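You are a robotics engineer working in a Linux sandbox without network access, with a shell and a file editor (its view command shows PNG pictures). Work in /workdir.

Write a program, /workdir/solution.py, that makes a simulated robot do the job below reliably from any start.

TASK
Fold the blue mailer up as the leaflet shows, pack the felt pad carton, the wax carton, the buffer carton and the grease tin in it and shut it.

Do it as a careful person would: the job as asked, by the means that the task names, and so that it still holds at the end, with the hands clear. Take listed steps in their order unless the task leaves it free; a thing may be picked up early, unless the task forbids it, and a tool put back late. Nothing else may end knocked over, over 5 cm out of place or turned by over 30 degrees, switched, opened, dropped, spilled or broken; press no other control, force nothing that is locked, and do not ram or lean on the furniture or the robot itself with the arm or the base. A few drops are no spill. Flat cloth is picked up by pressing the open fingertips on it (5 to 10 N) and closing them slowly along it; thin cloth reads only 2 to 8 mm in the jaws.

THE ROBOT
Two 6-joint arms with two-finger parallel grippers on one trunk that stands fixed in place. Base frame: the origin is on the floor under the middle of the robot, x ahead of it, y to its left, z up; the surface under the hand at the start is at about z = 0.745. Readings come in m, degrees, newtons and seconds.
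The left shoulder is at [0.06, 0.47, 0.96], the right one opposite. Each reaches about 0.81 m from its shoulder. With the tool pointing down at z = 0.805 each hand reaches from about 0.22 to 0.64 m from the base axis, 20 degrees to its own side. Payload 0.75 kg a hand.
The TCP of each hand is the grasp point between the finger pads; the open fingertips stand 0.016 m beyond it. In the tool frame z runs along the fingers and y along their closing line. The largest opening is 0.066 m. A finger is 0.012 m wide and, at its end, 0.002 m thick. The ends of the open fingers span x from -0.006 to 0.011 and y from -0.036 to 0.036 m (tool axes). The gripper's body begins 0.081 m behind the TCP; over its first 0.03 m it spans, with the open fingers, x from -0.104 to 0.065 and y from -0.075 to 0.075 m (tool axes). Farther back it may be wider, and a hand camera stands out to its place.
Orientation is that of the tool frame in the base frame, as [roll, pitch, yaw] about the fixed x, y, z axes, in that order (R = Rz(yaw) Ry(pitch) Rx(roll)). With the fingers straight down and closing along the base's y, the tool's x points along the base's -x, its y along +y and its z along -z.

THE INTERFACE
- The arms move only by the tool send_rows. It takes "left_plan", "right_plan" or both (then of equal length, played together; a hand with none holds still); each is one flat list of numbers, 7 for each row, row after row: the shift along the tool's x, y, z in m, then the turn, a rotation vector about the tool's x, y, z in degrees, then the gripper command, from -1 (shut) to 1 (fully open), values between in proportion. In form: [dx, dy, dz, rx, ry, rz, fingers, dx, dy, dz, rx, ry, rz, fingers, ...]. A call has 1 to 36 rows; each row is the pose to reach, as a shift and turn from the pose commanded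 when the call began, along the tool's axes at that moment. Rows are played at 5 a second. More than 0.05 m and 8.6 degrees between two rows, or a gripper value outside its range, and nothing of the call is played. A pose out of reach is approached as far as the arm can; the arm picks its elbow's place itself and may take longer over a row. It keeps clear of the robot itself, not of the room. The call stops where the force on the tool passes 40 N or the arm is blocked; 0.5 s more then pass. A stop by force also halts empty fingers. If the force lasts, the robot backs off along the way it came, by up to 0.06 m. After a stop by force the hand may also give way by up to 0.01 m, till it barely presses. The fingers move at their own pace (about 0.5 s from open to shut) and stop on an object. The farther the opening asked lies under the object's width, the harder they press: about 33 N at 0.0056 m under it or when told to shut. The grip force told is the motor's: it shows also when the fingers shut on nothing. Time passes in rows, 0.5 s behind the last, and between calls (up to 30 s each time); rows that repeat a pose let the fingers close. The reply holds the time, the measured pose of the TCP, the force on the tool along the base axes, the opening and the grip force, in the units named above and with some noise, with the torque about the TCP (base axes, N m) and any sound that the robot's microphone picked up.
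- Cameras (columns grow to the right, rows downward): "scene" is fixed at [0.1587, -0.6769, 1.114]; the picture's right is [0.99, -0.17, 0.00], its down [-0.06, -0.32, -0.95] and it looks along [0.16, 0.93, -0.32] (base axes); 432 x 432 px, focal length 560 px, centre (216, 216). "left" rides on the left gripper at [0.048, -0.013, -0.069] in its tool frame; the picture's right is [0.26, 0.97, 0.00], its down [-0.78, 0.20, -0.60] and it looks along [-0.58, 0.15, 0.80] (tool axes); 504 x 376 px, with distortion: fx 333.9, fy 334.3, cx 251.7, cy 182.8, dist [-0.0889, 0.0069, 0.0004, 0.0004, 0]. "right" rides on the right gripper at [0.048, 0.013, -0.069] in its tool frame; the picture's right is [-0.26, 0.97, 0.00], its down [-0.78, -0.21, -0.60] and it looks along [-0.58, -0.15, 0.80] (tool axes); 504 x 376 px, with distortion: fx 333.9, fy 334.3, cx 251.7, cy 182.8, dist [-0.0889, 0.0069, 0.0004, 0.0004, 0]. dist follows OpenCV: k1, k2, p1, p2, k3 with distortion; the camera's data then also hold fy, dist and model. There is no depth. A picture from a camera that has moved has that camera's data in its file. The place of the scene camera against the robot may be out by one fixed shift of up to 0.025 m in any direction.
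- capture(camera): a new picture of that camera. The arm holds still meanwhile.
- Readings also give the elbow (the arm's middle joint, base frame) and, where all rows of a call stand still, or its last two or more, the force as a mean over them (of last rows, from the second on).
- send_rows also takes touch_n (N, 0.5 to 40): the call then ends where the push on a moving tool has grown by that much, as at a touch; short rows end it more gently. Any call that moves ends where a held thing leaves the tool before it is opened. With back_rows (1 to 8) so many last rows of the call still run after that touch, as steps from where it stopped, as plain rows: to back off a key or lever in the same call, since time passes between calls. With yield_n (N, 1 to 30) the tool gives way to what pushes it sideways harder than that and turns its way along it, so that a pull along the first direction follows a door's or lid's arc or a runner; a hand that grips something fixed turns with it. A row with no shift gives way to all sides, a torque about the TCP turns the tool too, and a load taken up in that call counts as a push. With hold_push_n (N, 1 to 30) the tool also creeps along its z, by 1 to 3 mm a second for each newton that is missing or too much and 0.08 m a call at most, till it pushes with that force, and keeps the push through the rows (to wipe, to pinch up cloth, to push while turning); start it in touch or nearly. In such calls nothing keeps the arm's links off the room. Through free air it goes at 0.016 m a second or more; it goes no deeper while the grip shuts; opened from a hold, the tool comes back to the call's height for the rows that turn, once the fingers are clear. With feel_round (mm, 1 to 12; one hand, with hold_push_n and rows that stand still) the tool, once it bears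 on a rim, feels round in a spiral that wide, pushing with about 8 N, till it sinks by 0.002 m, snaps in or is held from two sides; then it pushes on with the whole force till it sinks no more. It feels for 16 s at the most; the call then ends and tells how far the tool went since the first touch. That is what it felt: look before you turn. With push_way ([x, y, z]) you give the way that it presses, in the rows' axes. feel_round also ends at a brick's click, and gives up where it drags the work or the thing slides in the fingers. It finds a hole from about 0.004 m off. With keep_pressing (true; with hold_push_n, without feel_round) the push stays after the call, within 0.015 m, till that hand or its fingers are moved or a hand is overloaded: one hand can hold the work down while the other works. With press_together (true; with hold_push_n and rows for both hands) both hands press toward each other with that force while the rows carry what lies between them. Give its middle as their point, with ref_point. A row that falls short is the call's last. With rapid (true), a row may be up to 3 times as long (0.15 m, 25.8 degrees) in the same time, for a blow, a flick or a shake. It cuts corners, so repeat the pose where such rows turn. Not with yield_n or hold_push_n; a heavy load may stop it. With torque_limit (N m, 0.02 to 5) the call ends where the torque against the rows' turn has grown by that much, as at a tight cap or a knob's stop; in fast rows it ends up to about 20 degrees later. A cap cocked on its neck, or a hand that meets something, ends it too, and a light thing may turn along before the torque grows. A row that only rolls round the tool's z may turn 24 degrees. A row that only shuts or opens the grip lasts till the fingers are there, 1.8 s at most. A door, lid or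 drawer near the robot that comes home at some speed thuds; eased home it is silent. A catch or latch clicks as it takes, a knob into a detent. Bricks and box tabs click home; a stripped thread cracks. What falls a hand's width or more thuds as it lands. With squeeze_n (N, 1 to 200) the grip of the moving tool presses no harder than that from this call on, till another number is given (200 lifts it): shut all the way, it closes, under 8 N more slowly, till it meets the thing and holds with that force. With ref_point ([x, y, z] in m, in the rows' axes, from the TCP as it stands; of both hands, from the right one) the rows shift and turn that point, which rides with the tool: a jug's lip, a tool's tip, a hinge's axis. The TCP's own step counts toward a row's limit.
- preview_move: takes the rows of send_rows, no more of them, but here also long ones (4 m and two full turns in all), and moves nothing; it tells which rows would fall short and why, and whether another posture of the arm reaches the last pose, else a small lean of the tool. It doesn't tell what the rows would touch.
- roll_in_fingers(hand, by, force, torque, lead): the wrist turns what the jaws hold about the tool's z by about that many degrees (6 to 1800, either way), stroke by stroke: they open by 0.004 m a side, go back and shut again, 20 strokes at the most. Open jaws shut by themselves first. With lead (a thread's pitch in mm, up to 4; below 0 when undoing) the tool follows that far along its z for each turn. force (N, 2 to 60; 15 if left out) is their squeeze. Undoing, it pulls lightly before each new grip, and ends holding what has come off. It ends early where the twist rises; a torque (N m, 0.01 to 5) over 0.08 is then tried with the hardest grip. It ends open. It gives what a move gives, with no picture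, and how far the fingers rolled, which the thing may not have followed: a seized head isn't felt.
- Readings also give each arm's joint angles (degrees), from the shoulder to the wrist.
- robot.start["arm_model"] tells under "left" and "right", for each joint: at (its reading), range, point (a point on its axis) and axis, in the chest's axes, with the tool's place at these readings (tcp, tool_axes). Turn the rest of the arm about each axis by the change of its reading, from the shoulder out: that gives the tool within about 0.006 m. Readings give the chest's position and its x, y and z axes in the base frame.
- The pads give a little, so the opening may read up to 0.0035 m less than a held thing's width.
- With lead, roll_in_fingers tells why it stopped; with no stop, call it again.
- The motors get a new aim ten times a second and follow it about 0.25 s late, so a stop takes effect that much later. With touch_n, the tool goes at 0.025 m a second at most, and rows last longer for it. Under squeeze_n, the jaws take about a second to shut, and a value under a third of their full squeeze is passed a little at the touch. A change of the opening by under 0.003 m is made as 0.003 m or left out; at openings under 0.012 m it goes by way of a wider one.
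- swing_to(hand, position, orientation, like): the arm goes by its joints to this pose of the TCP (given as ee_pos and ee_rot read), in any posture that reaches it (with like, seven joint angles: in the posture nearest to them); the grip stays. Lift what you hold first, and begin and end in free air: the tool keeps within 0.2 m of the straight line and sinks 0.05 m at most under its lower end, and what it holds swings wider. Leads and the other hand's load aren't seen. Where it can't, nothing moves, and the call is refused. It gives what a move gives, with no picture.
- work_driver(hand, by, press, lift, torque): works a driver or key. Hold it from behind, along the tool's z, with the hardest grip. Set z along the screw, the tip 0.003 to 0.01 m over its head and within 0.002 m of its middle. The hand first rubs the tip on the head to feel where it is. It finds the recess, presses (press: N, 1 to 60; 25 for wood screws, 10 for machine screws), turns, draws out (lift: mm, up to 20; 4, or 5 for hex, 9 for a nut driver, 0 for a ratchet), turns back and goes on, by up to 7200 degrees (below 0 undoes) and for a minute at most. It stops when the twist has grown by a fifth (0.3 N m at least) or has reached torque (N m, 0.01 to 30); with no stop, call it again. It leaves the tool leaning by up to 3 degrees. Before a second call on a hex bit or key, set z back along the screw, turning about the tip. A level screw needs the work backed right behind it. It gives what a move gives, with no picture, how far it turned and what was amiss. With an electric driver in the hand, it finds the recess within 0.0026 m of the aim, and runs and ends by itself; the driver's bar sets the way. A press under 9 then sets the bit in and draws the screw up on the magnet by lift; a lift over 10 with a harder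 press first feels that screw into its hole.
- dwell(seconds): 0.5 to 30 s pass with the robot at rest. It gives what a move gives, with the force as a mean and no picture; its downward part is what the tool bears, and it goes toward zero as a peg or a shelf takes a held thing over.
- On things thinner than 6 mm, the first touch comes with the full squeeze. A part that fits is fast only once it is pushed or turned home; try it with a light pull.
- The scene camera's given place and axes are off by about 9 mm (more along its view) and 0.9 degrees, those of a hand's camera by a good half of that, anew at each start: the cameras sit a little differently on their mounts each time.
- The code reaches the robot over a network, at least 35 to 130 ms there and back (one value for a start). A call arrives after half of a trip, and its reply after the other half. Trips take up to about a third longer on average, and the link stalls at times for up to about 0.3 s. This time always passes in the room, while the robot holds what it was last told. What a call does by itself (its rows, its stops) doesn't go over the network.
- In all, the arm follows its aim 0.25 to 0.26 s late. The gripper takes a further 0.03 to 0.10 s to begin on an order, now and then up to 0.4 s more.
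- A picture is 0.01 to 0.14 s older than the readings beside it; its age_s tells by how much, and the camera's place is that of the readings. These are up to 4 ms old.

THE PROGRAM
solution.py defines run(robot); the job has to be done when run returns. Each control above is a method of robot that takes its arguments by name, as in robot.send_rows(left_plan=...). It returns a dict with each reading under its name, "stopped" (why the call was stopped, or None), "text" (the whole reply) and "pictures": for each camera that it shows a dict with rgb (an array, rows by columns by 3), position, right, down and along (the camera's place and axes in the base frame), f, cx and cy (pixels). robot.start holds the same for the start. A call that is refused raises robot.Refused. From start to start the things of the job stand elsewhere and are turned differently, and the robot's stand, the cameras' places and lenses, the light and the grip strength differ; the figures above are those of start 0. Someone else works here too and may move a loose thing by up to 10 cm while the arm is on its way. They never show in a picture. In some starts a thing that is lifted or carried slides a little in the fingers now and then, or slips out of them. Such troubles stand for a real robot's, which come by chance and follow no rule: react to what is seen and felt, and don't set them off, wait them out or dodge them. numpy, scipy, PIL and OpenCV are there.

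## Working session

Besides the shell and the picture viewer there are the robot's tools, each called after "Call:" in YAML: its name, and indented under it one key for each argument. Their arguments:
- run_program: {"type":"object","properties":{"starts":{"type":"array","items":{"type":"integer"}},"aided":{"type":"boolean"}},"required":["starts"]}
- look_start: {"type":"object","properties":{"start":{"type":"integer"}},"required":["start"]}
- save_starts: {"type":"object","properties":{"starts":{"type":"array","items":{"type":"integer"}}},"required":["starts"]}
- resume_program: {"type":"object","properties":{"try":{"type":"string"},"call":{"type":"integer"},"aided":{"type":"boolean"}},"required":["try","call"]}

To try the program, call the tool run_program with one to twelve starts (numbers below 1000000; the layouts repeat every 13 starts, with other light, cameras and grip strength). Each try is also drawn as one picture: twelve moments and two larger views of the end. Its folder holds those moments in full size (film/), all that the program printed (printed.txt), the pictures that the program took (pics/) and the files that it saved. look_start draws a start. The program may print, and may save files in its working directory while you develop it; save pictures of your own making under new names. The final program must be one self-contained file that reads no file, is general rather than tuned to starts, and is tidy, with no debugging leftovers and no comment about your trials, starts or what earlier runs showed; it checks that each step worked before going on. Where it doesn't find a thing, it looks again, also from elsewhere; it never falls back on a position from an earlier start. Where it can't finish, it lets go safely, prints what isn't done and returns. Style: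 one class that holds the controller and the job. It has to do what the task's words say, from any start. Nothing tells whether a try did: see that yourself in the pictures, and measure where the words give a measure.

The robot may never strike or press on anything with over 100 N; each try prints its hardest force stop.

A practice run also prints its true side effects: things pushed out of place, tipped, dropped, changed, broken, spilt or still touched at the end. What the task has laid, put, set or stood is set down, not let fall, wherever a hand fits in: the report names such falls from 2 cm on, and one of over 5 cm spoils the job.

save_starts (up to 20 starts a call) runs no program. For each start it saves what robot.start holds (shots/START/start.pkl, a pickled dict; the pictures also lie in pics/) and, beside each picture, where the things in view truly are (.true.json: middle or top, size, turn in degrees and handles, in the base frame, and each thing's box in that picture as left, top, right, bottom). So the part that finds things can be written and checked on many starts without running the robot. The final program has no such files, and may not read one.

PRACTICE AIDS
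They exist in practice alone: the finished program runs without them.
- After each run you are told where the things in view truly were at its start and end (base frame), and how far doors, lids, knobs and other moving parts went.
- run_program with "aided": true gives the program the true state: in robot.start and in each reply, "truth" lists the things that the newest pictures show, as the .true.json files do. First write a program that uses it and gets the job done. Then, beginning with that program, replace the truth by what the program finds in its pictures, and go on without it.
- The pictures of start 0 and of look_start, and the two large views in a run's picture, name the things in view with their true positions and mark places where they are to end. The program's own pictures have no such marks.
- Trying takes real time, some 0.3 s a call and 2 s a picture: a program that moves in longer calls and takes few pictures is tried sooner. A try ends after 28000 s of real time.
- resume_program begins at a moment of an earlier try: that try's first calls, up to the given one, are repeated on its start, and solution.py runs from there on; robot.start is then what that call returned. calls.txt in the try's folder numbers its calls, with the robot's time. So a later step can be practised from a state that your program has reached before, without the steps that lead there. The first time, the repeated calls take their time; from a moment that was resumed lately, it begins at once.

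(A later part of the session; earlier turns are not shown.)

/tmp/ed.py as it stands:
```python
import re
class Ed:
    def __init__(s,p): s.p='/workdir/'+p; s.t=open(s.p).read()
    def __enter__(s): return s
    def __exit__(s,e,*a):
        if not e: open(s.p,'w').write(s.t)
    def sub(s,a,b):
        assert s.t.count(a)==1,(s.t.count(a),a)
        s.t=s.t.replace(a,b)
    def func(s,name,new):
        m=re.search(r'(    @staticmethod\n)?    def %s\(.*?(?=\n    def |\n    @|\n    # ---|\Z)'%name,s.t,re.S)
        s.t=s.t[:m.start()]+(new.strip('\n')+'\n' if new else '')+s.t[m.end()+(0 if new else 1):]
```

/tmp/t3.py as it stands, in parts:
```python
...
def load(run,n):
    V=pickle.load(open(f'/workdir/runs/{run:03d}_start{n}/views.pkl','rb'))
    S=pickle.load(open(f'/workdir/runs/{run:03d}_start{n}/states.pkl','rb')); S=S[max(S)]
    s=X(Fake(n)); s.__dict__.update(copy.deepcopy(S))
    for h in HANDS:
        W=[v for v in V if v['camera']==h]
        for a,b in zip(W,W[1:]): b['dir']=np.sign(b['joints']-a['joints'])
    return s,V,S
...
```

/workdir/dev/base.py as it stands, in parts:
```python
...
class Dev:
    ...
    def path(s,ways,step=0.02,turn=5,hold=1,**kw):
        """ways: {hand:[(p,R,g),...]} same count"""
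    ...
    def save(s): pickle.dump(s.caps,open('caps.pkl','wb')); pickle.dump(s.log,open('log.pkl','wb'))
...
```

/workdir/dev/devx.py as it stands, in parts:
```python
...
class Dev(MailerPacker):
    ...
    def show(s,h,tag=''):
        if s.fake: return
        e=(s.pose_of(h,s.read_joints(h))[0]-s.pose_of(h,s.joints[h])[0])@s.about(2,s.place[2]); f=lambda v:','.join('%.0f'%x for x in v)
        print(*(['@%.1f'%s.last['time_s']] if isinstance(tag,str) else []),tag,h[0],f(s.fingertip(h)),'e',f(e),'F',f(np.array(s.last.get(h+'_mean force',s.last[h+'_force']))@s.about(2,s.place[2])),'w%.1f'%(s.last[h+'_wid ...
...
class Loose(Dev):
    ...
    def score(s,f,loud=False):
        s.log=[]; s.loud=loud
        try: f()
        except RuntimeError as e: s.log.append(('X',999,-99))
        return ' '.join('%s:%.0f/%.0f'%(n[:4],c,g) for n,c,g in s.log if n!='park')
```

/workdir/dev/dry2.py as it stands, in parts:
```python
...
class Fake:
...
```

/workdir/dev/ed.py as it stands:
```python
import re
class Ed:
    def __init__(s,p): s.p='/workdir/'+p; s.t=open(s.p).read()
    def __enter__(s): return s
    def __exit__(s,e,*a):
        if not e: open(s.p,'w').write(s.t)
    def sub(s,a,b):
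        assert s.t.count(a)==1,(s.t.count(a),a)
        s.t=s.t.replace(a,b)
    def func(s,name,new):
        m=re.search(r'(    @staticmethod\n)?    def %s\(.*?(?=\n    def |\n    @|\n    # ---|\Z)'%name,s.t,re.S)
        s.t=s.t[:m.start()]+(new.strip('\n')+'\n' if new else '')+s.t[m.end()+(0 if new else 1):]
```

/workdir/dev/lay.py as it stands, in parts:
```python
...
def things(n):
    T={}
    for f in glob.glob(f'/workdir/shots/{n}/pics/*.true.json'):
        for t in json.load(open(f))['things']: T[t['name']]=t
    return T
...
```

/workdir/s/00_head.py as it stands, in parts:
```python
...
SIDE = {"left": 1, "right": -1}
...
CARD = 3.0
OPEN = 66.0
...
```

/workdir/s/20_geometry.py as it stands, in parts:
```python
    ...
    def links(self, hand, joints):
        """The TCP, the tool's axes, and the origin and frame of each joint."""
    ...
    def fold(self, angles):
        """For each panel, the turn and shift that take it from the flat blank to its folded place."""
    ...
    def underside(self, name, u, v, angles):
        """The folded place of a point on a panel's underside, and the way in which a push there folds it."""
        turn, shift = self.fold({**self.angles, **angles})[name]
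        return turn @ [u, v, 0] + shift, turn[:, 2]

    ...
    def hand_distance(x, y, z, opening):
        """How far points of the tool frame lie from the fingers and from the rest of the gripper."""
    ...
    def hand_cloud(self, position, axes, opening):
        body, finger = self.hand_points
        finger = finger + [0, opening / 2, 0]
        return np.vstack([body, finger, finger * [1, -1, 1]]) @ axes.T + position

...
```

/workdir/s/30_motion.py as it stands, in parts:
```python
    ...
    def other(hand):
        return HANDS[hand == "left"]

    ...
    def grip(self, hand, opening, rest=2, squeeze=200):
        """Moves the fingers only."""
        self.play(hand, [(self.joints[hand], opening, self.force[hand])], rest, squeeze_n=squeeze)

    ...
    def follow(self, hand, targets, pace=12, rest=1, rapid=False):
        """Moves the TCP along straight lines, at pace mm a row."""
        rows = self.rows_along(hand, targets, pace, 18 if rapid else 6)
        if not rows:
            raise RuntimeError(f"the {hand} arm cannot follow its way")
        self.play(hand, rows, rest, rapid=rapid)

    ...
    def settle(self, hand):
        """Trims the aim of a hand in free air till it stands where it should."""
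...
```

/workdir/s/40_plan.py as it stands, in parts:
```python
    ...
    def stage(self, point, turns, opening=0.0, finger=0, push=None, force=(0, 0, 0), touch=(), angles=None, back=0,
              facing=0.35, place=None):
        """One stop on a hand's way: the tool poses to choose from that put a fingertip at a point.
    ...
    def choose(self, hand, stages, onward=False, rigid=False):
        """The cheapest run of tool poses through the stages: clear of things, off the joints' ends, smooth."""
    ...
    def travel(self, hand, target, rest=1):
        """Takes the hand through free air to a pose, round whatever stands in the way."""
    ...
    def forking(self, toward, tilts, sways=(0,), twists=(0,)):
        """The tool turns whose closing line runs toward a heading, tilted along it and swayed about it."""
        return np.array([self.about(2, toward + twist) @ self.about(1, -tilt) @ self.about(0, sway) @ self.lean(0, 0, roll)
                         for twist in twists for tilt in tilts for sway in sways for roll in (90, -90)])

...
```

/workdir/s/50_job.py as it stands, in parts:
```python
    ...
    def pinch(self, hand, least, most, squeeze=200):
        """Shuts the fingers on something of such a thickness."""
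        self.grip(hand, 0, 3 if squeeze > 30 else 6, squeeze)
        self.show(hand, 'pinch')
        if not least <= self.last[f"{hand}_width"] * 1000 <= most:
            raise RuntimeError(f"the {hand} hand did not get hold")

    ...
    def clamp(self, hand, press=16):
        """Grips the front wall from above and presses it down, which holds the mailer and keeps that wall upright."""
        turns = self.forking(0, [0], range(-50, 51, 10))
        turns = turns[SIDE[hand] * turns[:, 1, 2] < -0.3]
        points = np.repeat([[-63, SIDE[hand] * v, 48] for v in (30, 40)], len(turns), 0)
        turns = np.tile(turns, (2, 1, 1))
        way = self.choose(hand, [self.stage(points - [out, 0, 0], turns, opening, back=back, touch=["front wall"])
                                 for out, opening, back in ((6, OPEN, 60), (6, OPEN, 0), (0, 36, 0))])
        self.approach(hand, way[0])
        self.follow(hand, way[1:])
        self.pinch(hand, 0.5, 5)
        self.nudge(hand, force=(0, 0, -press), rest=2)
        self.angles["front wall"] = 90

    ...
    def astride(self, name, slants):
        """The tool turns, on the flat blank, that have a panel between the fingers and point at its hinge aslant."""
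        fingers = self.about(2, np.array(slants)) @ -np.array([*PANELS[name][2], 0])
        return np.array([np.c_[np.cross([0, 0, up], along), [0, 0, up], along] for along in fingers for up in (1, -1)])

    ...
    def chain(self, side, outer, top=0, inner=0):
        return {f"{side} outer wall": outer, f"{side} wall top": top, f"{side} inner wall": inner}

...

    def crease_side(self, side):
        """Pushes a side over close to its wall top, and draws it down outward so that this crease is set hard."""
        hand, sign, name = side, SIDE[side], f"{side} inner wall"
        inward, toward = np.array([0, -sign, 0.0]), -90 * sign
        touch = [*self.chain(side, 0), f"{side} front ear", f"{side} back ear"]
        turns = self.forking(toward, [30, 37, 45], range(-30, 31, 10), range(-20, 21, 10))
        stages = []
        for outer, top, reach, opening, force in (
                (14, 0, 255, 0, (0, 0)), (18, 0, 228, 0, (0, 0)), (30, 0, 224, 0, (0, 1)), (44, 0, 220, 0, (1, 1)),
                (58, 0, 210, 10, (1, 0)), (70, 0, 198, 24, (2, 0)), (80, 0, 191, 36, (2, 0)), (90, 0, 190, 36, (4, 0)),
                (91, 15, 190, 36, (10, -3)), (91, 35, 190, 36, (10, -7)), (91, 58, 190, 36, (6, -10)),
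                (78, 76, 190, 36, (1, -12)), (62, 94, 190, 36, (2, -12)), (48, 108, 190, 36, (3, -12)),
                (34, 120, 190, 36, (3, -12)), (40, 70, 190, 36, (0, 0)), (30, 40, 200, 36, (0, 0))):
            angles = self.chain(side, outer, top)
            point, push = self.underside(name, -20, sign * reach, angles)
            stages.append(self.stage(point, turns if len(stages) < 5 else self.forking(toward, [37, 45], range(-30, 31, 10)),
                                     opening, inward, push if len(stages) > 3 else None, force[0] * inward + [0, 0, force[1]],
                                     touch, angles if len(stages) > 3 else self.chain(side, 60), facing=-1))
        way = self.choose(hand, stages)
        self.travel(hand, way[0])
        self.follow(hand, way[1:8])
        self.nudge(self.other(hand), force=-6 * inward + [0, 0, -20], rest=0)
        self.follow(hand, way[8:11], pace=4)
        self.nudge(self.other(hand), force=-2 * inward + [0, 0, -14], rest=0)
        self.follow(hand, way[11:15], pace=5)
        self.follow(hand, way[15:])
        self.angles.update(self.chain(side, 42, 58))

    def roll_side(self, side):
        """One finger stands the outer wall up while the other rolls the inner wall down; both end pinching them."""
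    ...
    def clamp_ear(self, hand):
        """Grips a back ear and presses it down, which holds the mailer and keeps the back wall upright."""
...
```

```bash
cd /workdir; tail -4 runs/101_start6/calls.txt | cut -c1-600; ls runs/101_start6; cat s/20_geometry.py; cat dev/devx.py; cat dev/ej.py dev/mk2.sh
```

```text
522 1024.3 s send_rows
523 1025.2 s swing_to
524 1025.9 s swing_to
525 1026.0 s capture
calls.txt
caps.pkl
film
film.png
log.pkl
obs.pkl
pics
printed.txt
solution.py
states.pkl
    # ---- geometry ----

    @staticmethod
    def about(axis, angle):
        """Rotation matrices about the x, y or z axis (0, 1, 2)."""
        angle = np.radians(angle)
        i, j = (axis + 1) % 3, (axis + 2) % 3
        turn = np.zeros(np.shape(angle) + (3, 3))
        turn[..., axis, axis] = 1
        turn[..., i, i] = turn[..., j, j] = np.cos(angle)
        turn[..., j, i], turn[..., i, j] = np.sin(angle), -np.sin(angle)
        return turn

    def lean(self, toward, tilt, roll):
        """A tool whose fingers lean from straight down toward a heading; at roll 0 its camera leads."""
        return self.about(2, toward) @ self.about(1, -np.asarray(tilt)) @ self.about(2, roll) * [1, -1, -1]

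    def links(self, hand, joints):
        """The TCP, the tool's axes, and the origin and frame of each joint."""
        q = np.moveaxis(joints, -1, 0)
        sign = -SIDE[hand]
        frames = [self.about(2, sign * q[0])]
        for axis, angle in ((1, q[1]), (1, q[2] - 90), (0, sign * q[3]), (1, q[4]), (0, sign * q[5])):
            frames.append(frames[-1] @ self.about(axis, angle))
        elbow = SHOULDER[hand] + frames[1] @ [59.55, 0, 300]
        wrist = elbow + frames[2] @ [300, 0, 0]
        origins = [SHOULDER[hand], SHOULDER[hand], elbow, wrist, wrist, wrist]
        return wrist + frames[5] @ [200, 0, 0], frames[5] @ self.about(1, 90), origins, frames

    def pose_of(self, hand, joints):
        """Where the tool truly is when the joints read so."""
        return self.links(hand, joints + self.offset[hand])[:2]

    def joints_for(self, hand, position, axes, near):
        """The joint readings at which the tool truly has this pose; NaN where it is out of reach.

        Of the wrist's two postures, that nearer to the joints given is taken; with near = 1 or -1, that bent so.
        """
        wrist = position - 200 * axes[..., 2] - SHOULDER[hand]
        x, y, z = np.moveaxis(wrist, -1, 0)
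        span, upper = np.linalg.norm(wrist, axis=-1), np.hypot(59.55, 300)
        span = np.where(span < upper + 299, span, np.nan)
        waist, rise = np.degrees(np.arctan2(y, x)), np.degrees(np.arctan2(z, np.hypot(x, y)))
        lift = np.degrees(np.arccos(np.clip((upper ** 2 + span ** 2 - 300 ** 2) / (2 * upper * span), -1, 1)))
        drop = np.degrees(np.arccos(np.clip((300 ** 2 + span ** 2 - upper ** 2) / (600 * span), -1, 1)))
        shoulder = np.degrees(np.arctan2(300, 59.55)) - rise - lift
        rest = self.about(1, rise - drop) @ self.about(2, -waist) @ axes @ self.about(1, -90)
        forearm, pitch, roll = np.degrees([np.arctan2(rest[..., 1, 0], -rest[..., 2, 0]),
                                           np.arccos(np.clip(rest[..., 0, 0], -1, 1)),
                                           np.arctan2(rest[..., 0, 1], rest[..., 0, 2])])
        sign = -SIDE[hand]
        down, up = (np.stack([sign * waist, shoulder, drop - rise - shoulder + 90, sign * a, b, sign * c], -1) - self.offset[hand]
                    for a, b, c in ((forearm, pitch, roll), (forearm % 360 - 180, -pitch, roll % 360 - 180)))
        if np.ndim(near) == 0:
            return down if near > 0 else up
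        return np.where((np.abs(down - near).sum(-1) < np.abs(up - near).sum(-1))[..., None], down, up)

    def to_base(self, points, place=None):
        """Points of the mailer's frame in the robot's base frame."""
        x, y, heading = self.place if place is None else place
        return np.asarray(points, float) @ self.about(2, heading).T + [x, y, TABLE]

    def to_mailer(self, points):
        return (np.asarray(points, float) - [*self.place[:2], TABLE]) @ self.about(2, self.place[2])

    def fold(self, angles):
        """For each panel, the turn and shift that take it from the flat blank to its folded place."""
        frames = {"base": (np.eye(3), np.zeros(3))}
        for name, (parent, hinge, (du, dv), _) in list(PANELS.items())[1:]:
            own = self.about(0, dv * angles[name]) if dv else self.about(1, -du * angles[name])
            hinge = np.array([*hinge, CARD / 2])
            turn, shift = frames[parent]
            frames[name] = (turn @ own, turn @ (hinge - own @ hinge) + shift)
        return frames

    def underside(self, name, u, v, angles):
        """The folded place of a point on a panel's underside, and the way in which a push there folds it."""
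        turn, shift = self.fold({**self.angles, **angles})[name]
        return turn @ [u, v, 0] + shift, turn[:, 2]

    @staticmethod
    def fill(outline):
        """Points along a panel's outline and over its middle plane."""
        outline = np.array(outline, "f")
        (u0, v0), (u1, v1) = outline.min(0), outline.max(0)
        points = [(u, v) for u in np.arange(u0 + 6, u1, 12) for v in np.arange(v0 + 6, v1, 12)
                  if cv2.pointPolygonTest(outline, (float(u), float(v)), False) > 0]
        for a, b in zip(outline, np.roll(outline, 1, 0)):
            points += list(np.linspace(a, b, int(np.linalg.norm(a - b) / 6) + 1, endpoint=False))
        return np.c_[points, np.full(len(points), CARD / 2)]

    @staticmethod
    def hand_distance(x, y, z, opening):
        """How far points of the tool frame lie from the fingers and from the rest of the gripper."""
        back = 16 - z
        taper = np.clip(back, 0, 60)
        across = np.abs(y) - np.float32(opening / 2)
        fingers = np.maximum(np.maximum(-back, back - 97), np.maximum(
            0.93 * (np.abs(x - 2) - 6 - 0.367 * taper),
            np.maximum(0.91 * (across - 2 - 0.45 * taper), 0.1 * taper - across)))
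        body = np.inf
        for low, high in HAND_BOXES:
            (cx, cy, cz), (hx, hy, hz) = (low + high) / 2, (high - low) / 2
            body = np.minimum(body, np.maximum(np.maximum(np.abs(x - cx) - hx, np.abs(y - cy) - hy),
                                               np.abs(z - cz) - hz))
        return fingers, body

    def hand_surface(self):
        """Points on the gripper's body, and on one finger of the shut gripper, in the tool frame."""
        body = np.vstack([np.stack(np.meshgrid(*[np.linspace(a, b, int((b - a) / 22) + 2) for a, b in box.T]),
                                   -1).reshape(-1, 3) for box in HAND_BOXES])
        finger = [(2 + x * (6 + 0.367 * min(back, 60)), y * (2 + 0.45 * min(back, 60)), 16 - back)
                  for back in range(0, 97, 12) for x in (-1, 0, 1) for y in (0, 1)]
        return body, np.array(finger)

    def hand_cloud(self, position, axes, opening):
        body, finger = self.hand_points
        finger = finger + [0, opening / 2, 0]
        return np.vstack([body, finger, finger * [1, -1, 1]]) @ axes.T + position

    def surroundings(self, hand, angles=None, touch=()):
        """Points, in the base frame, on all that a hand has to keep clear of, and on what it may touch."""
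        other = HANDS[hand == "left"]
        clouds = {**self.obstacles, other: self.hand_cloud(*self.pose_of(other, self.read_joints(other)), self.opening[other])}
        for name, (turn, shift) in self.fold({**self.angles, **(angles or {})}).items():
            points = self.panel_points[name] @ turn.T + shift
            clouds[name] = self.to_base(points[points[:, 2] > 2 * CARD])
        return (np.vstack([points for name, points in clouds.items() if name not in touch]),
                np.vstack([np.zeros((0, 3))] + [clouds[name] for name in touch if name in clouds]))

    def room(self, hand, joints, opening, clouds):
        """For arm postures: the gap round the fingers, round the rest, and from fingers to what they may touch."""
        position, axes, origins, _ = self.links(hand, joints + self.offset[hand])
        corners = axes @ self.hand_points[0].T + position[:, :, None]
        body = np.minimum(corners[:, 2] - TABLE - CARD,
                          np.maximum(corners[:, 0] - PLATFORM[0], corners[:, 2] - PLATFORM[1])).min(1)
        body = np.minimum(body, np.maximum(position[:, 0] - PLATFORM[0], position[:, 2] - PLATFORM[1]) - 25)
        body = np.minimum(body, np.linalg.norm((position - SHOULDER[hand])[:, :2], axis=1) - 170)
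        forearm = origins[3] + np.array([0, 0.2, 0.4, 0.6])[:, None, None] * (origins[2] - origins[3])
        body = np.minimum(body, cKDTree(np.vstack(clouds)).query(forearm)[0].min(0) - 45)
        gaps = []
        for points in clouds:
            points = points[cKDTree(position - 100 * axes[..., 2]).query(points, distance_upper_bound=170)[0] < 170]
            local = [points.astype("f") @ axes[..., k].T.astype("f") - (position * axes[..., k]).sum(1).astype("f")
                     for k in range(3)]
            near, rest = (gap.min(0, initial=99) - CARD / 2 for gap in self.hand_distance(*local, opening))
            gaps.append(near)
            body = np.minimum(body, rest)
        return gaps[0], body, gaps[1]


import pickle,time,sys,copy,base64,zlib
KEEP=('offset','mount','balance','things','holder','home','spots','table_end','step','holdname','eye','bias','slack','force','opening','sent','joints','place','angles','obstacles')
ABBR={'front wall':'fw','back wall':'bw','lid':'lid','flap':'flap','base':'base'}
for sd in HANDS:
    for k,v in {'back ear':'be','front ear':'fe','wing':'w','outer wall':'ow','wall top':'wt','inner wall':'iw'}.items(): ABBR[sd+' '+k]=sd[0]+v
FULL={v:k for k,v in ABBR.items()}
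def tname(n): return 'base' if n=='blue mailer' else n[12:].replace('lid wing','wing').replace('tuck ','') if n.startswith('blue mailer') else None
CEN={'base':(0,0),'back wall':(94.1,0),'front wall':(-93.9,0),'lid':(186.5,0),'flap':(275.5,0)}
for sd,sg in SIDE.items():
    for k,v in {'back ear':(92.6,127.6),'front ear':(-92.6,127.6),'wing':(187,116.3),'outer wall':(0,135.9),'wall top':(0,171.7),'inner wall':(0,207.1)}.items(): CEN[sd+' '+k]=(v[0],sg*v[1])
class Dev(MailerPacker):
    def __init__(s,robot):
        if STATE: pics=robot.start.get('pictures'); robot.start['pictures']={h:'x' for h in HANDS}
        super().__init__(robot)
        if STATE: robot.start['pictures']=pics
        s.caps=[]; s.seen={}; s.fake=type(robot).__name__=='Fake'; np.set_printoptions(suppress=True,linewidth=200)
        s.states={}; s.trace=False; s.obs=[]
        if s.fake: robot.owner=s
        s.step=-1
        if STATE:
            s.__dict__.update(pickle.loads(zlib.decompress(base64.b64decode(STATE)))); hn=getattr(s,'holdname',None); s.hold=hn and (getattr(s,hn[0]),*hn[1:]); s.keep()
        if STATE and s.fake:
            robot.q={h:s.joints[h] for h in HANDS}; robot.c={h:[s.sent[h][0]/1000,s.sent[h][1]] for h in HANDS}; robot.g={h:s.opening[h]/33-1 for h in HANDS}; s.last=robot.rep()
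    def truth(s):
        T={tname(t['name']):t for t in s.last.get('truth') or []}
        s.tru={**getattr(s,'tru',{}),**{k:t['now'] for k,t in T.items() if k in PANELS and 'now' in t}}
        return {k:t['now'] for k,t in T.items() if k in PANELS and 'now' in t},(np.array([T['base']['centre'][0]*1000,T['base']['centre'][1]*1000,T['base']['yaw']+90]) if 'base' in T else None)
    def view(s,c,data=None):
        if data=='x': return {'pose':None}
        if data is not None: return super().view(c,data)
        r=s.robot.capture(camera=c); s.last={**s.last,'truth':r.get('truth')}; v=super().view(c,r['pictures'][c])
        v['truth']=s.truth(); v['t']=s.last['time_s']; s.keep()
        return v
    def observe(s,views,hinges=()):
        if s.fake: return True
        rec=dict(views=[{**{k:x for k,x in v.items() if k!='rays'},'rgb':cv2.imencode('.png',v['rgb'].clip(0,255).astype(np.uint8))[1]} for v in views],hinges=hinges,place=s.place.copy(),angles=dict(s.angles),offset=copy.deepcopy(s.offset),mount=copy.deepcopy(s.mount))
        ok=super().observe(views,hinges); A={}; P=None
        for v in views: A.update(v['truth'][0]); P=v['truth'][1] if v['truth'][1] is not None else P
        rec.update(true=A,trueplace=P,outplace=s.place.copy(),out=dict(s.angles)); s.obs.append(rec); s.keep()
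        print('@%.0f obs%d'%(s.last['time_s'],len(s.obs)-1),'%.2f'%s.discord(s.mailer_misfit(views)),'%.0f,%.0f,%.0f'%tuple(s.place),'' if P is None else 'e%.0f,%.0f,%.0f'%tuple(s.place-P),*['%s=%.0f'%(ABBR[k],a)+('(%.0f)'%A[k] if k in A and abs(A[k]-a)>2.5 else '' if k in A else '?') for k,a in s.angles.items() if k in hinges or abs(A.get(k,a)-a)>4 or abs(a-rec['angles'][k])>4])
        return ok
    def keep(s):
        s.holdname=s.hold and (s.hold[0].__name__,*s.hold[1:])
        s.states[s.last['time_s']]=copy.deepcopy({k:getattr(s,k) for k in KEEP if hasattr(s,k)})
    def play(s,*a,**k):
        try: super().play(*a,**k)
        finally: s.keep()
    def follow(s,h,targets,pace=12,rest=1,rapid=False):
        if not s.trace or len(targets)<3: return super().follow(h,targets,pace,rest,rapid)
        for i in range(0,len(targets),s.trace):
            super().follow(h,targets[i:i+s.trace],pace,rest if i+s.trace>=len(targets) else 0); s.show(h,min(i+s.trace,len(targets)))
    def cal4(s):
        s.offset={'left':np.array([0.68,0.65,-0.65,-3.04,1.9,-1.74]),'right':np.array([2.5,1.68,-1.55,-7.36,0.78,-2.97])}
    def at(s,x,y,hd,**A): s.place=np.array([x,y,hd],float); s.angles.update({FULL[k]:v for k,v in A.items()})
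    def rehome(s,dz=8):
        for h in HANDS:
            p,R=s.pose_of(h,s.read_joints(h)); q=s.joints_for(h,p+[0,0,dz],R,s.read_joints(h)); p,R=s.aim(h,q,np.zeros(3))
            s.opening[h]=min(66,s.last[h+'_width']*1000)
            s.last=s.robot.swing_to(hand=h,position=(p/1000).tolist(),orientation=Rotation.from_matrix(R).as_euler('xyz',degrees=True).tolist(),like=np.insert(q,2,0).tolist()); s.sent[h]=(p,R); s.joints[h]=q
    def cap(s,c,tag=''):
        r=s.robot.capture(camera=c); s.caps.append(dict(cam=c,tag=tag,pic=r['pictures'][c],truth=r.get('truth'),read={k:v for k,v in s.last.items() if k not in('pictures','truth','arm_model')},place=s.place.copy(),angles=dict(s.angles))); s.last={**s.last,'truth':r.get('truth')}; s.keep(); return r
    def sync(s,pose=True):
        T={tname(t['name']):t for t in s.last.get('truth') or []}; T={k:t for k,t in T.items() if k in PANELS}
        for k,t in T.items():
            if 'now' in t: s.angles[k]=t['now']
        def known(k): return k=='base' or (k in T and known(PANELS[k][0]))
        F=s.fold(s.angles); K=[k for k in T if known(k) and (k=='base' or T[k]['centre'][2]<.80)]
        if len(K)<3 or not pose: return
        A=np.array([F[k][0]@[*CEN[k],1.5]+F[k][1] for k in K])[:,:2]; B=np.array([T[k]['centre'][:2] for k in K])*1000; a=A-A.mean(0); b=B-B.mean(0)
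        hd=np.degrees(np.arctan2((a[:,0]*b[:,1]-a[:,1]*b[:,0]).sum(),(a*b).sum())); s.place=np.array([*(B.mean(0)-s.about(2,hd)[:2,:2]@A.mean(0)),hd])
    def ang(s):
        o=''
        for t in s.last.get('truth') or []:
            k=tname(t['name'])
            if k=='base' and s.seen.get('M')!=(t['centre'],t['yaw'],t['tilt']): s.seen['M']=(t['centre'],t['yaw'],t['tilt']); o+=' M%d,%d,%g'%(t['centre'][0]*1000,t['centre'][1]*1000,t['yaw']+90)+(' t%g'%t['tilt'] if t['tilt'] else '')
            if k in ABBR and 'now' in t and abs(t['now']-s.seen.get(k,0))>1: s.seen[k]=t['now']; o+=' %s=%.0f'%(ABBR[k],t['now'])
        return o
    def show(s,h,tag=''):
        if s.fake: return
        e=(s.pose_of(h,s.read_joints(h))[0]-s.pose_of(h,s.joints[h])[0])@s.about(2,s.place[2]); f=lambda v:','.join('%.0f'%x for x in v)
        print(*(['@%.1f'%s.last['time_s']] if isinstance(tag,str) else []),tag,h[0],f(s.fingertip(h)),'e',f(e),'F',f(np.array(s.last.get(h+'_mean force',s.last[h+'_force']))@s.about(2,s.place[2])),'w%.1f'%(s.last[h+'_width']*1000),s.ang(),*[l for l in s.last['text'].split('\n') if 'sound' in l.lower() or 'click' in l or 'heard' in l])
    def choose(s,hand,stages,*a,**k):
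        s.stg=stages; return super().choose(hand,stages,*a,**k)
    def worst(s,hand,stop,stage):
        other=HANDS[hand=='left']; C={**s.obstacles,other:s.hand_cloud(*s.pose_of(other,s.joints[other]),s.opening[other])}
        for n,(R,t) in s.fold({**s.angles,**(stage['angles'] or {})}).items():
            p=s.panel_points[n]@R.T+t; C[ABBR[n]]=s.to_base(p[p[:,2]>6])
        o=[]
        for n,p in C.items():
            if len(p):
                l=(p-stop[0])@stop[1]; f,b=s.hand_distance(*l.T,stop[2]); o+=[(b.min(),n+':b%s'%np.round(l[b.argmin()]).astype(int))]+([] if FULL.get(n,n) in stage['touch'] else [(f.min()+5,n+':f')])
        return ' '.join('%s %.0f'%(n,g) for g,n in sorted(o)[:2])
    def note(s,hand,way,gaps,cost):
        if not s.fake: return
        def d(R):
            R=s.about(2,-s.place[2])@R; az=np.degrees(np.arctan2(R[1,2],R[0,2])); t=np.degrees(np.arccos(min(1,-R[2,2]))); M=s.lean(az,t,0).T@R
            return '%.0f/%.0f/%.0f'%(az,t,-np.degrees(np.arctan2(M[1,0],M[0,0])))
        print(sys._getframe(3).f_code.co_name[:9],hand[0],'q5 %.0f'%way[0][4][4],'cost %.0f'%cost,'gap',*['%.0f'%min(g,40) for g in gaps],'|',*[d(way[i][1]) for i in sorted({0,len(way)//3,2*len(way)//3,len(way)-1})],*([s.worst(hand,way[np.argmin(gaps)],s.stg[np.argmin(gaps)])] if min(gaps)<10 else []))
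    def pinch(s,h,a,b,sq=200):
        if s.fake: return s.grip(h,0,3,sq)
        return super().pinch(h,a,b,sq)
    def survey_goods(s,n):
        if s.fake: return
        super().survey_goods(n); T={t['name'].replace('spares ',''):t for t in s.last.get('truth') or []}
        print('@%.0f board'%s.last['time_s'],s.things['board'].round(),'end %.0f'%s.table_end,*[k[:4]+str((s.things[k][:2]-np.array(T[k]['centre'][:2])*1000).round()) for k in ['board',*n] if k in T])
    def note_trouble(s):
        import traceback
        print('   at',*['%s:%d'%(f.name,f.lineno) for f in traceback.extract_tb(sys.exc_info()[2])[1:] if f.name not in('<lambda>',)])
        if s.fake or getattr(s,'strict',False): raise KeyboardInterrupt
    def job(s,first=None,last=99):
        if s.step<0: s.lay_out(); s.step=0; s.keep()
        first=s.step if first is None else first
        for i,st in enumerate(s.steps()):
            if first<=i<=last:
                s.step=i; print('==',i,st[0],'@%.0f'%s.last['time_s']); s.see_to(*st)
def run(robot):
    s=Dev(robot)
    try: exp(s)
    except (RuntimeError,KeyboardInterrupt) as e:
        print('ERR',e); s.cap('scene'); print(s.ang())
        if s.fake: raise
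    finally: pickle.dump(s.obs,open('obs.pkl','wb')); pickle.dump(s.states,open('states.pkl','wb')); pickle.dump(s.caps,open('caps.pkl','wb')); pickle.dump([({}, {k:v for k,v in s.last.items() if k!='pictures'})],open('log.pkl','wb'))
def explain(s,hand,stage):
    J=s.joints_for(hand,stage['position'],stage['axes'],1)
    for i,q in enumerate(J):
        R=s.about(2,-s.place[2])@stage['axes'][i]
        print('f',np.round(R[:,2],2),'cam',np.round(R[:,0],2),'q',np.round(q),s.worst(hand,(stage['position'][i],stage['axes'][i],stage['opening']),stage))
class Loose(Dev):
    """Plans only: hands jump to their targets."""
    def read_joints(s,h): return s.joints[h] if hasattr(s,'joints') and h in s.joints and hasattr(s,'log') else super().read_joints(h)
    def play(s,h,rows,rest=1,**k): s.joints[h],s.opening[h],s.force[h]=rows[-1]
    def follow(s,h,T,pace=12,rest=1,rapid=False):
        q=T[-1][4] if len(T[-1])>4 else s.joints_for(h,*T[-1][:2],s.joints[h])
        if np.isfinite(q).all(): s.joints[h]=q
        s.opening[h]=T[-1][2]
    def travel(s,h,t,rest=1): s.follow(h,[t])
    def note(s,hand,way,gaps,cost):
        if s.loud: super().note(hand,way,gaps,cost)
        s.log.append((sys._getframe(2).f_code.co_name if sys._getframe(2).f_code.co_name!='choose' else sys._getframe(3).f_code.co_name,cost,min(gaps)))
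    def score(s,f,loud=False):
        s.log=[]; s.loud=loud
        try: f()
        except RuntimeError as e: s.log.append(('X',999,-99))
        return ' '.join('%s:%.0f/%.0f'%(n[:4],c,g) for n,c,g in s.log if n!='park')
def exp(s):
    if s.fake:
        s.seek_blank=lambda:s.at(360,341,26); s.calibrate=lambda n:True; s.table_end=-400; s.mark('board',np.array([453,-15,-11.]),*BOARD)
        def sg(n):
            b=s.things['board']
            for (k,g),(u,v) in zip(GOODS.items(),((-98,0),(-30,0),(36,0),(106,42))):
                if k in n: s.mark(k,np.r_[s.to_base([u,v,0],b)[:2],b[2]+90],*g[:2],27)
            s.mark('board',b,*BOARD)
        s.survey_goods=sg
        pe=s.pry_ear
        def pry(h,e,p): pe(h,e,p); s.angles[f'{h} {e} ear']=12
        s.pry_ear=pry; ck=s.click_side
        def cl(h): ck(h); s.clicked=True
        s.click_side=cl
        def li(n):
            for k in n: s.mark(k,np.r_[s.to_base([*SLOTS[k],0])[:2],s.place[2]],*GOODS[k][:2],21)
            return []
        s.look_inside=li
    s.job(None,LAST)
#!/bin/bash
# mk2.sh experiment.py [RUN [CALL]] -> solution.py (dev build, with the controller state of that moment inlined), then dry run
cd /workdir; cat s/[0-8]*.py dev/devx.py "$1" > solution.py
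python3 - $2 $3 <<'P' >> solution.py
import sys,glob,pickle,base64,zlib,os
st=''
if len(sys.argv)>1:
    d=glob.glob(f'/workdir/runs/{sys.argv[1]}' if '_' in sys.argv[1] else f'/workdir/runs/{int(sys.argv[1]):03d}_*')[0]; L=[l.split() for l in open(d+'/calls.txt') if l.split()[0].isdigit()]
    c=sys.argv[2] if len(sys.argv)>2 else L[-1][0]; c=[l[0] for l in L if int(l[0])<=int(c) and l[-1]!='capture'][-1]; t=[float(l[1]) for l in L if l[0]==c][0]
    if os.path.exists(d+'/states.pkl'):
        S=pickle.load(open(d+'/states.pkl','rb')); t2=max(float(l[1]) for i,l in enumerate(L) if int(l[0])>=int(c) and all(m[-1]=='capture' for m in L[int(c):i+1])); k=max(x for x in S if x<=t+.06); st=base64.b64encode(zlib.compress(pickle.dumps(S[k]))).decode(); print('state at',k,'for',os.path.basename(d),'call',c,'time',t,file=sys.stderr)
print(f'STATE={st!r}')
P
ulimit -v 5000000; python3 -u dev/dry2.py ${START:-4} $2 2>/tmp/err || grep -v "^ *[~^]*$" /tmp/err | tail -${TB:-3}
```

```bash
cd /workdir; python3 - <<'E'
import pickle,numpy as np
S=pickle.load(open('runs/101_start6/states.pkl','rb'))
np.set_printoptions(suppress=True,precision=1,linewidth=200)
for t in sorted(S)[-5:]:
    s=S[t]; print(t, s['joints'], s['force'], {h:s['sent'][h][0] for h in s['sent']})
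L=pickle.load(open('runs/101_start6/log.pkl','rb')); print(L[-1][1]['text'][:800])
E
awk '$2>790 && $2<900{printf "%s:%s:%s ", $1,$2,substr($4,1,3)}' runs/101_start6/calls.txt; cat dev/dry2.py
```

```text
1003.5 {'left': array([ 53.4,  19.8, 118.8,   8. ,  20.8, -18.3]), 'right': array([ 31.3,  50. ,  51.6,  62.1,  66.1, 118.6])} {'left': array([  0.,   0., -16.]), 'right': array([0., 0., 0.])} {'left': array([298.1, 127.6, 800. ]), 'right': array([510.6,  -8.5, 968.3])}
1010.8 {'left': array([ 53.4,  19.8, 118.8,   8. ,  20.8, -18.3]), 'right': array([ 29.5,  53.4,  66.8,  62.7,  65. , -23.3])} {'left': array([  0.,   0., -16.]), 'right': array([0., 0., 0.])} {'left': array([298.1, 127.6, 800. ]), 'right': array([477.6, -50.4, 833.6])}
1017.4 {'left': array([ 53.4,  19.8, 118.8,   8. ,  20.8, -18.3]), 'right': array([ 59.5,  60.8,  47.2, -16.6,  58. ,  40. ])} {'left': array([  0.,   0., -16.]), 'right': array([ 0.,  0., -3.])} {'left': array([298.1, 127.6, 800. ]), 'right': array([420.5,  49.6, 782.8])}
1023.6 {'left': array([ 53.4,  19.8, 118.8,   8. ,  20.8, -18.3]), 'right': array([ 59.5,  60.8,  47.2, -16.6,  58. ,  40. ])} {'left': array([  0.,   0., -16.]), 'right': array([ 0.,  0., -3.])} {'left': array([298.1, 127.6, 800. ]), 'right': array([420.5,  49.6, 782.8])}
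1025.9 {'left': array([ 53.2,  19.9, 118.5,   7.9,  21.9, -18.2]), 'right': array([ 59.6,  58.4,  45.6, -15.9,  58.5,  41. ])} {'left': array([0., 0., 0.]), 'right': array([0., 0., 0.])} {'left': array([309.5, 118.1, 819.1]), 'right': array([427.5,  62.7, 827.8])}
time_s: 1025.9
left_ee_pos: [0.3072, 0.1237, 0.8097]
left_ee_rot: [178.9, 20.0, 115.4]
left_force: [-1.7, 2.0, 1.1]
left_moment: [-0.04, -0.15, 0.13]
left_width: 0.0024
left_finger_force: 23.1
left_joint angles: [53.1, 20.0, 0.0, 118.4, 7.5, 22.0, -17.8]
left_elbow: [0.155, 0.343, 1.2221]
right_ee_pos: [0.4246, 0.0582, 0.8093]
right_ee_rot: [-179.2, 22.8, -155.1]
right_force: [6.8, 9.3, 2.1]
right_moment: [0.29, 0.43, 0.25]
right_width: 0.0416
right_finger_force: 22.8
right_joint angles: [59.5, 58.4, 0.0, 45.6, -15.8, 58.3, 41.0]
right_elbow: [0.205, -0.223, 1.0661]
the right wrist leant on something, up to 11 N
chest position: [-0.0001, -0.0002, 0.96]
chest axes: [[1.0, 0.0, 0.0001], [0.0, 1.0, 0.0001], [-0.0001, -0.0001, 1.0]]
stops so far: 1
stopped (left hand): the arm was blocked (han
399:791.1:sen 400:791.2:cap 401:791.4:cap 402:793.0:sen 403:795.0:sen 404:796.2:sen 405:798.3:sen 406:798.4:cap 407:798.5:cap 408:804.2:sen 409:808.2:sen 410:812.0:sen 411:813.9:sen 412:814.0:cap 413:814.1:cap 414:819.5:sen 415:820.3:sen 416:821.1:sen 417:822.5:sen 418:824.3:sen 419:825.7:sen 420:826.8:sen 421:830.6:sen 422:831.8:sen 423:833.4:sen 424:835.6:sen 425:835.7:cap 426:835.8:cap 427:837.5:sen 428:840.5:sen 429:841.7:sen 430:843.6:sen 431:843.6:cap 432:843.8:cap 433:848.3:sen 434:851.7:sen 435:855.0:sen 436:858.3:sen 437:858.4:cap 438:858.5:cap 439:861.7:sen 440:865.9:sen 441:866.7:sen 442:868.9:sen 443:869.7:sen 444:873.5:sen 445:875.3:sen 446:878.0:sen 447:878.0:cap 448:878.2:cap 449:883.4:sen 450:887.0:sen 451:890.4:sen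 452:893.6:sen 453:895.2:sen 454:895.3:cap 455:895.5:cap import sys,pickle,runpy,os,glob,time; sys.path.insert(0,'/workdir/dev')
from kin import *
class Fake:
    class Refused(Exception): pass
    def __init__(s,n):
        s.start=pickle.load(open(f'/workdir/shots/{n}/start.pkl','rb'))
        if len(sys.argv)>2: s.start.update(pickle.load(open(glob.glob(f'/workdir/runs/{sys.argv[2]}/log.pkl' if '_' in sys.argv[2] else f'/workdir/runs/{int(sys.argv[2]):03d}_*/log.pkl')[0],'rb'))[-1][1])
        s.start['truth']=None; s.s=dict(s.start); s.c={h:[np.array(s.s[h+'_ee_pos']),RPY(s.s[h+'_ee_rot'])] for h in SH}; s.g={h:s.s[h+'_width']/.033-1 for h in SH}; s.rows=0
    def rep(s):
        for h in SH: s.s[h+'_ee_pos']=list(s.c[h][0]); s.s[h+'_ee_rot']=list(toRPY(s.c[h][1])); s.s[h+'_width']=(s.g[h]+1)*.033
        if hasattr(s,'owner'):
            for h in SH: s.s[h+'_joint angles']=list(np.insert(s.owner.joints[h],2,0))
        return dict(s.s,stopped=None,text='')
    def swing_to(s,hand,position,orientation,like=None): s.c[hand]=[np.array(position),RPY(orientation)]; return s.rep()
    def send_rows(s,left_plan=None,right_plan=None,**k):
        for h,pl in (('left',left_plan),('right',right_plan)):
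            if pl is None: continue
            a=np.array(pl).reshape(-1,7); assert len(a)<=36 and np.isfinite(a).all(); b=np.vstack([np.zeros(7),a]); assert np.linalg.norm(np.diff(b[:,:3],axis=0),axis=1).max()<=.05*(3 if k.get('rapid') else 1)
            r=Rot.from_rotvec(b[:,3:6],degrees=True); assert np.degrees((r[:-1].inv()*r[1:]).magnitude()).max()<8.6*(3 if k.get('rapid') else 1); assert abs(a[:,6]).max()<=1
            s.dv=max(getattr(s,'dv',0),np.linalg.norm(np.diff(b[:,3:6],axis=0),axis=1).max())
            p,R=s.c[h]; s.c[h]=[p+R@a[-1,:3],R@Rot.from_rotvec(a[-1,3:6],degrees=True).as_matrix()]; s.g[h]=a[-1,6]; s.rows+=len(a)+2.5
        return s.rep()
    def capture(s,camera): return {**s.rep(),'pictures':s.start['pictures']}
    def dwell(s,seconds): return s.rep()
if __name__=='__main__':
    os.chdir('/tmp'); t=time.time(); f=Fake(int(sys.argv[1])); runpy.run_path('/workdir/solution.py')['run'](f)
    print('dry ok: robot %.0f s, cpu %.1f s, max rotvec step %.1f'%(f.rows/5,time.time()-t,getattr(f,'dv',0)))
```

```bash
cd /workdir; python3 - <<'E'
import pickle,numpy as np
L=pickle.load(open('runs/101_start6/log.pkl','rb')); print(L[-1][1]['text'][720:]); print(L[-1][1]['stopped'])
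E
```

```text
01, -0.0001, 1.0]]
stops so far: 1
stopped (left hand): the arm was blocked (hand on the other arm); the commanded pose is now the measured one
stopped (left hand): the arm was blocked (hand on the other arm); the commanded pose is now the measured one
```

```bash
cd /workdir; cat > dev/ld.py <<'E'
import sys,pickle,glob,runpy,numpy as np
sys.path.insert(0,'/workdir/dev'); np.set_printoptions(suppress=True,precision=1,linewidth=200)
def load(run=None,t=1e9,start=6,cls='Loose'):
    src=''.join(open(f).read() for f in sorted(glob.glob('/workdir/s/[0-8]*.py')))+open('/workdir/dev/devx.py').read()+'\nSTATE=""\n'
    G={'__name__':'sol'}; exec(compile(src,'sol','exec'),G)
    argv=sys.argv; sys.argv=argv[:1]; import dry2; s=G[cls](dry2.Fake(start)); sys.argv=argv
    if run:
        S=pickle.load(open(f'/workdir/runs/{run}/states.pkl','rb')); s.__dict__.update(S[max(k for k in S if k<=t+.06)])
        hn=getattr(s,'holdname',None); s.hold=hn and (getattr(s,hn[0]),*hn[1:])
    s.log=[]; s.loud=True
    return s,G
E
python3 - <<'E'
import sys; sys.path.insert(0,'dev')
from ld import *
from scipy.spatial.distance import cdist
s,G=load('101_start6')
P={}
for h in ('left','right'):
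    p,R,o,f=s.links(h,s.joints[h]+s.offset[h]); print(h,p,'wrist',o[3],'elbow',o[2],'x',R[:,0].round(2),'y',R[:,1].round(2)); P[h]=(p,R,o)
for a,b in (('left','right'),('right','left')):
    c=s.hand_cloud(*P[a][:2],s.opening[a]); l=(c-P[b][0])@P[b][1]; f,bd=s.hand_distance(*l.T,s.opening[b]); i=bd.argmin(); print(a,'pt',(c[i]-P[a][0])@P[a][1],'in',b,l[i],bd[i])
    fa=np.linspace(P[b][2][3],P[b][2][2],20); print(' to forearm',cdist(c,fa).min())
E
python3 -c "
from PIL import Image
import glob
f=sorted(glob.glob('/workdir/runs/101_start6/pics/*scene*.png'))[-1]; im=Image.open(f).resize((864,864),Image.LANCZOS).point(lambda v:255*(v/255)**.55); im.save('/tmp/a.png')"
```

```text
left [305.9 125.7 807.7] wrist [275.3 183.5 996.7] elbow [ 155.7  342.7 1221.1] x [-0.5  0.8 -0.3] y [ 0.9  0.5 -0. ]
right [422.3  61.4 809.7] wrist [352.3  28.5 994.1] elbow [ 205.1 -222.6 1066.4] x [-0.8 -0.4 -0.4] y [-0.5  0.9 -0. ]
left pt [-112.    -7.3  -96. ] in right [  23.6   34.4 -146.7] -0.5757842882189692
 to forearm 50.60550301310507
right pt [  35.    35.  -152.3] in left [-111.6  -20.   -96.9] -0.42619941606960765
 to forearm 135.18158815480845
```

View /tmp/a.png

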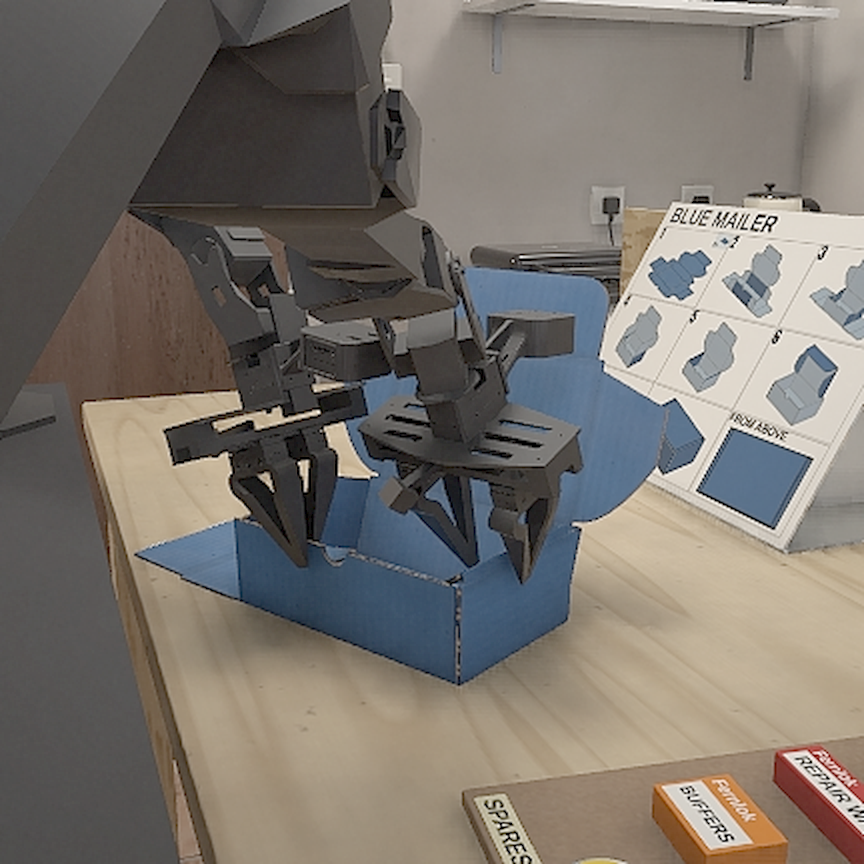

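```bash
cd /workdir
cp s/50_job.py dev/old_job_101.py
python3 - <<'E'
import sys; sys.path.insert(0,'/workdir/dev')
from ed import Ed
with Ed('s/50_job.py') as e:
    e.func('crease_side','''    def crease_side(self, side, far=122):
        """Pinches a side across its wall top, which keeps the inner crease straight, and bends the outer wall down under it."""
        hand, sign, name = side, SIDE[side], f"{side} wall top"
        flat = self.astride(name, sign * np.array([0, 10, 20, 30]))
        touch = [*self.chain(side, 0), f"{side} front ear", f"{side} back ear"]

        def held(outer, top, opening=0, back=0, force=0):
            angles = self.chain(side, outer, top)
            turn, shift = self.fold({**self.angles, **angles})[name]
            return self.stage(turn @ [-15, sign * 166.5, CARD / 2] + shift, turn @ flat, opening, back=back, angles=angles,
                              force=-force * self.underside(f"{side} outer wall", 0, 0, angles)[1], touch=touch)

        steep = self.fold({**self.angles, **self.chain(side, 52)})[name][0]
        stages = [self.stage(self.underside(f"{side} inner wall", -30, sign * 262, {})[0], steep @ flat, OPEN),
                  held(52, 0, OPEN), held(52, 0, 14)]
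        stages += [held(52 - 49 * share, far * share, force=4 + 3 * share) for share in np.linspace(0, 1, 7)[1:]]
        stages += [held(40, 75), held(72, 40), held(45, 55), held(45, 55, 44), held(45, 55, 44, 100)]
        way = self.choose(hand, stages, rigid=True)
        self.travel(hand, way[0])
        self.follow(hand, way[1:3])
        self.settle(hand)
        self.pinch(hand, 0.5, 6)
        self.follow(hand, way[3:9], pace=6, rest=2)
        self.show(hand, 'stamped')
        self.follow(hand, way[9:12], rest=0)
        self.grip(hand, 44)
        self.follow(hand, way[13:], pace=20, rest=0)
        self.angles.update(self.chain(side, 42, 58))
''')
    e.sub('''        turns = self.forking(0, [0], range(-50, 51, 10))
        turns = turns[SIDE[hand] * turns[:, 1, 2] < -0.3]
        points = np.repeat([[-63, SIDE[hand] * v, 48] for v in (30, 40)], len(turns), 0)
        turns = np.tile(turns, (2, 1, 1))
        way = self.choose(hand, [self.stage(points - [out, 0, 0], turns, opening, back=back, touch=["front wall"])
                                 for out, opening, back in ((6, OPEN, 60), (6, OPEN, 0), (0, 36, 0))])
''','''        turns = self.forking(0, [0], range(-60, 61, 10))
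        turns = turns[SIDE[hand] * turns[:, 1, 2] < -0.3]
        points = np.repeat([[-63, SIDE[hand] * v, 48] for v in (25, 40, 55)], len(turns), 0)
        turns = np.tile(turns, (3, 1, 1))
        stages = [self.stage(points - [out, 0, 0], turns, opening, back=back, touch=["front wall"])
                  for out, opening, back in ((6, OPEN, 60), (6, OPEN, 0), (0, 36, 0))]
        across = SIDE[hand] * (points[:, 1, None] + turns[:, 1] @ (self.hand_points[0] - [2, 0, 16]).T)
        stages[-1]["cost"] += (np.maximum(15 - across.min(1), 0) / 8) ** 2 + (points[:, 1] / 25) ** 2
        way = self.choose(hand, stages, rigid=True)
''')
E
cat > dev/e60.py <<'E'
import sys; sys.path.insert(0,'/workdir/dev')
from ld import *
s,G=load('101_start6',836); A=dict(s.angles); print({G['ABBR'][k]:round(v) for k,v in A.items()}, s.things['board'], s.obstacles['board'][:,1].max())
side=sys.argv[1]; o=s.other(side); J={h:s.joints[h].copy() for h in s.joints}
if side=='left': A.update({**s.chain('right',88,88,88),**s.chain('left',36),'back wall':88,'right back ear':90,'right front ear':90})
for P in eval(sys.argv[2]):
    s.place=np.array(P,float); s.angles=dict(A); s.joints={'left':np.array([30,0,80,0,80,0.]),'right':np.array([30,0,80,0,80,0.])}
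    def f():
        s.clamp(o); s.crease_side(side)
    def g():
        s.joints[side]=np.array([30,0,80,0,80,0.]); s.angles.update(s.chain(side,42,58))
        if side=='right': s.clamp_ear(o); s.angles['back wall']=90
        s.roll_side(side)
        if side=='right': s.angles.update(s.chain(side,90,70,110)); s.clamp(o)
    print(P,s.score(f,len(sys.argv)>3),'|',s.score(g,len(sys.argv)>3))
E
python3 dev/e60.py right "[(380,125,28),(400,90,28),(420,90,10)]" 1
```

```text
{'base': 0, 'fw': 88, 'bw': 69, 'lid': 0, 'flap': 0, 'lfe': 80, 'lbe': 71, 'lw': 1, 'low': 1, 'lwt': 0, 'liw': 0, 'rfe': 89, 'rbe': 76, 'rw': 0, 'row': 35, 'rwt': 2, 'riw': 2} [ 454.9 -197.4  172. ] -103.63309914418299
choose l q5 28 cost 7 gap 40 26 30 | -90/20/-0 -90/20/-0 -90/20/-0
choose r q5 44 cost 194 gap 28 8 8 8 8 8 8 -3 -16 8 8 8 8 40 | 59/42/114 33/24/145 -49/32/-126 -26/22/-153 fw:b[ 11  35 -95] -14 rfe:b[ 15  22 -84] -3
choose l q5 52 cost 1 gap 38 21 | 10/20/-180 10/20/-180
choose r q5 63 cost 128 gap 24 27 26 27 15 5 10 6 3 3 1 | 78/56/97 78/56/97 31/36/144 -7/30/-172 fw:b[ 28  29 -62] 2 fw:f 3
choose l q5 27 cost 8 gap 33 23 22 | -90/20/-0 -90/20/-0 -90/20/-0
(380, 125, 28) clam:7/26 crea:194/-16 | clam:1/21 roll:128/1 clam:8/22
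choose l q5 31 cost 7 gap 40 34 33 | -90/20/-0 -90/20/-0 -90/20/-0
choose r q5 47 cost 188 gap 28 8 8 8 8 8 8 -3 -16 8 8 8 8 40 | 59/42/114 33/24/145 -49/32/-126 -26/22/-153 fw:b[ 11  35 -95] -14 rfe:b[ 15  22 -84] -3
choose l q5 56 cost 1 gap 38 21 | 10/20/-180 10/20/-180
choose r q5 55 cost 132 gap 21 17 14 18 23 17 10 6 3 3 1 | 66/57/103 66/57/103 31/36/144 -7/30/-172 fw:b[ 28  29 -62] 2 fw:f 3
choose l q5 30 cost 7 gap 33 23 22 | -90/20/-0 -90/20/-0 -90/20/-0
(400, 90, 28) clam:7/33 crea:188/-16 | clam:1/21 roll:132/1 clam:7/22
choose l q5 28 cost 4 gap 40 34 33 | -90/30/0 -90/30/0 -90/30/0
choose r q5 27 cost 273 gap 28 8 8 8 8 8 8 -3 -16 8 8 8 8 40 | 59/42/114 33/24/145 -49/32/-126 -26/22/-153 fw:b[ 11  35 -95] -14 rfe:b[ 15  22 -84] -3
choose l q5 40 cost 1 gap 40 22 | -35/14/-135 -35/14/-135
choose r q5 58 cost 198 gap 24 20 14 21 8 -3 -6 -8 3 3 1 | 90/55/90 90/55/90 43/28/133 -7/30/-172 rw:b[-106  -11 -102] -6 lid:b[-100   36  -85] 14
choose l q5 28 cost 4 gap 40 19 19 | -90/30/0 -90/30/0 -90/30/0
(420, 90, 10) clam:4/33 crea:273/-16 | clam:1/22 roll:198/-8 clam:4/19
```

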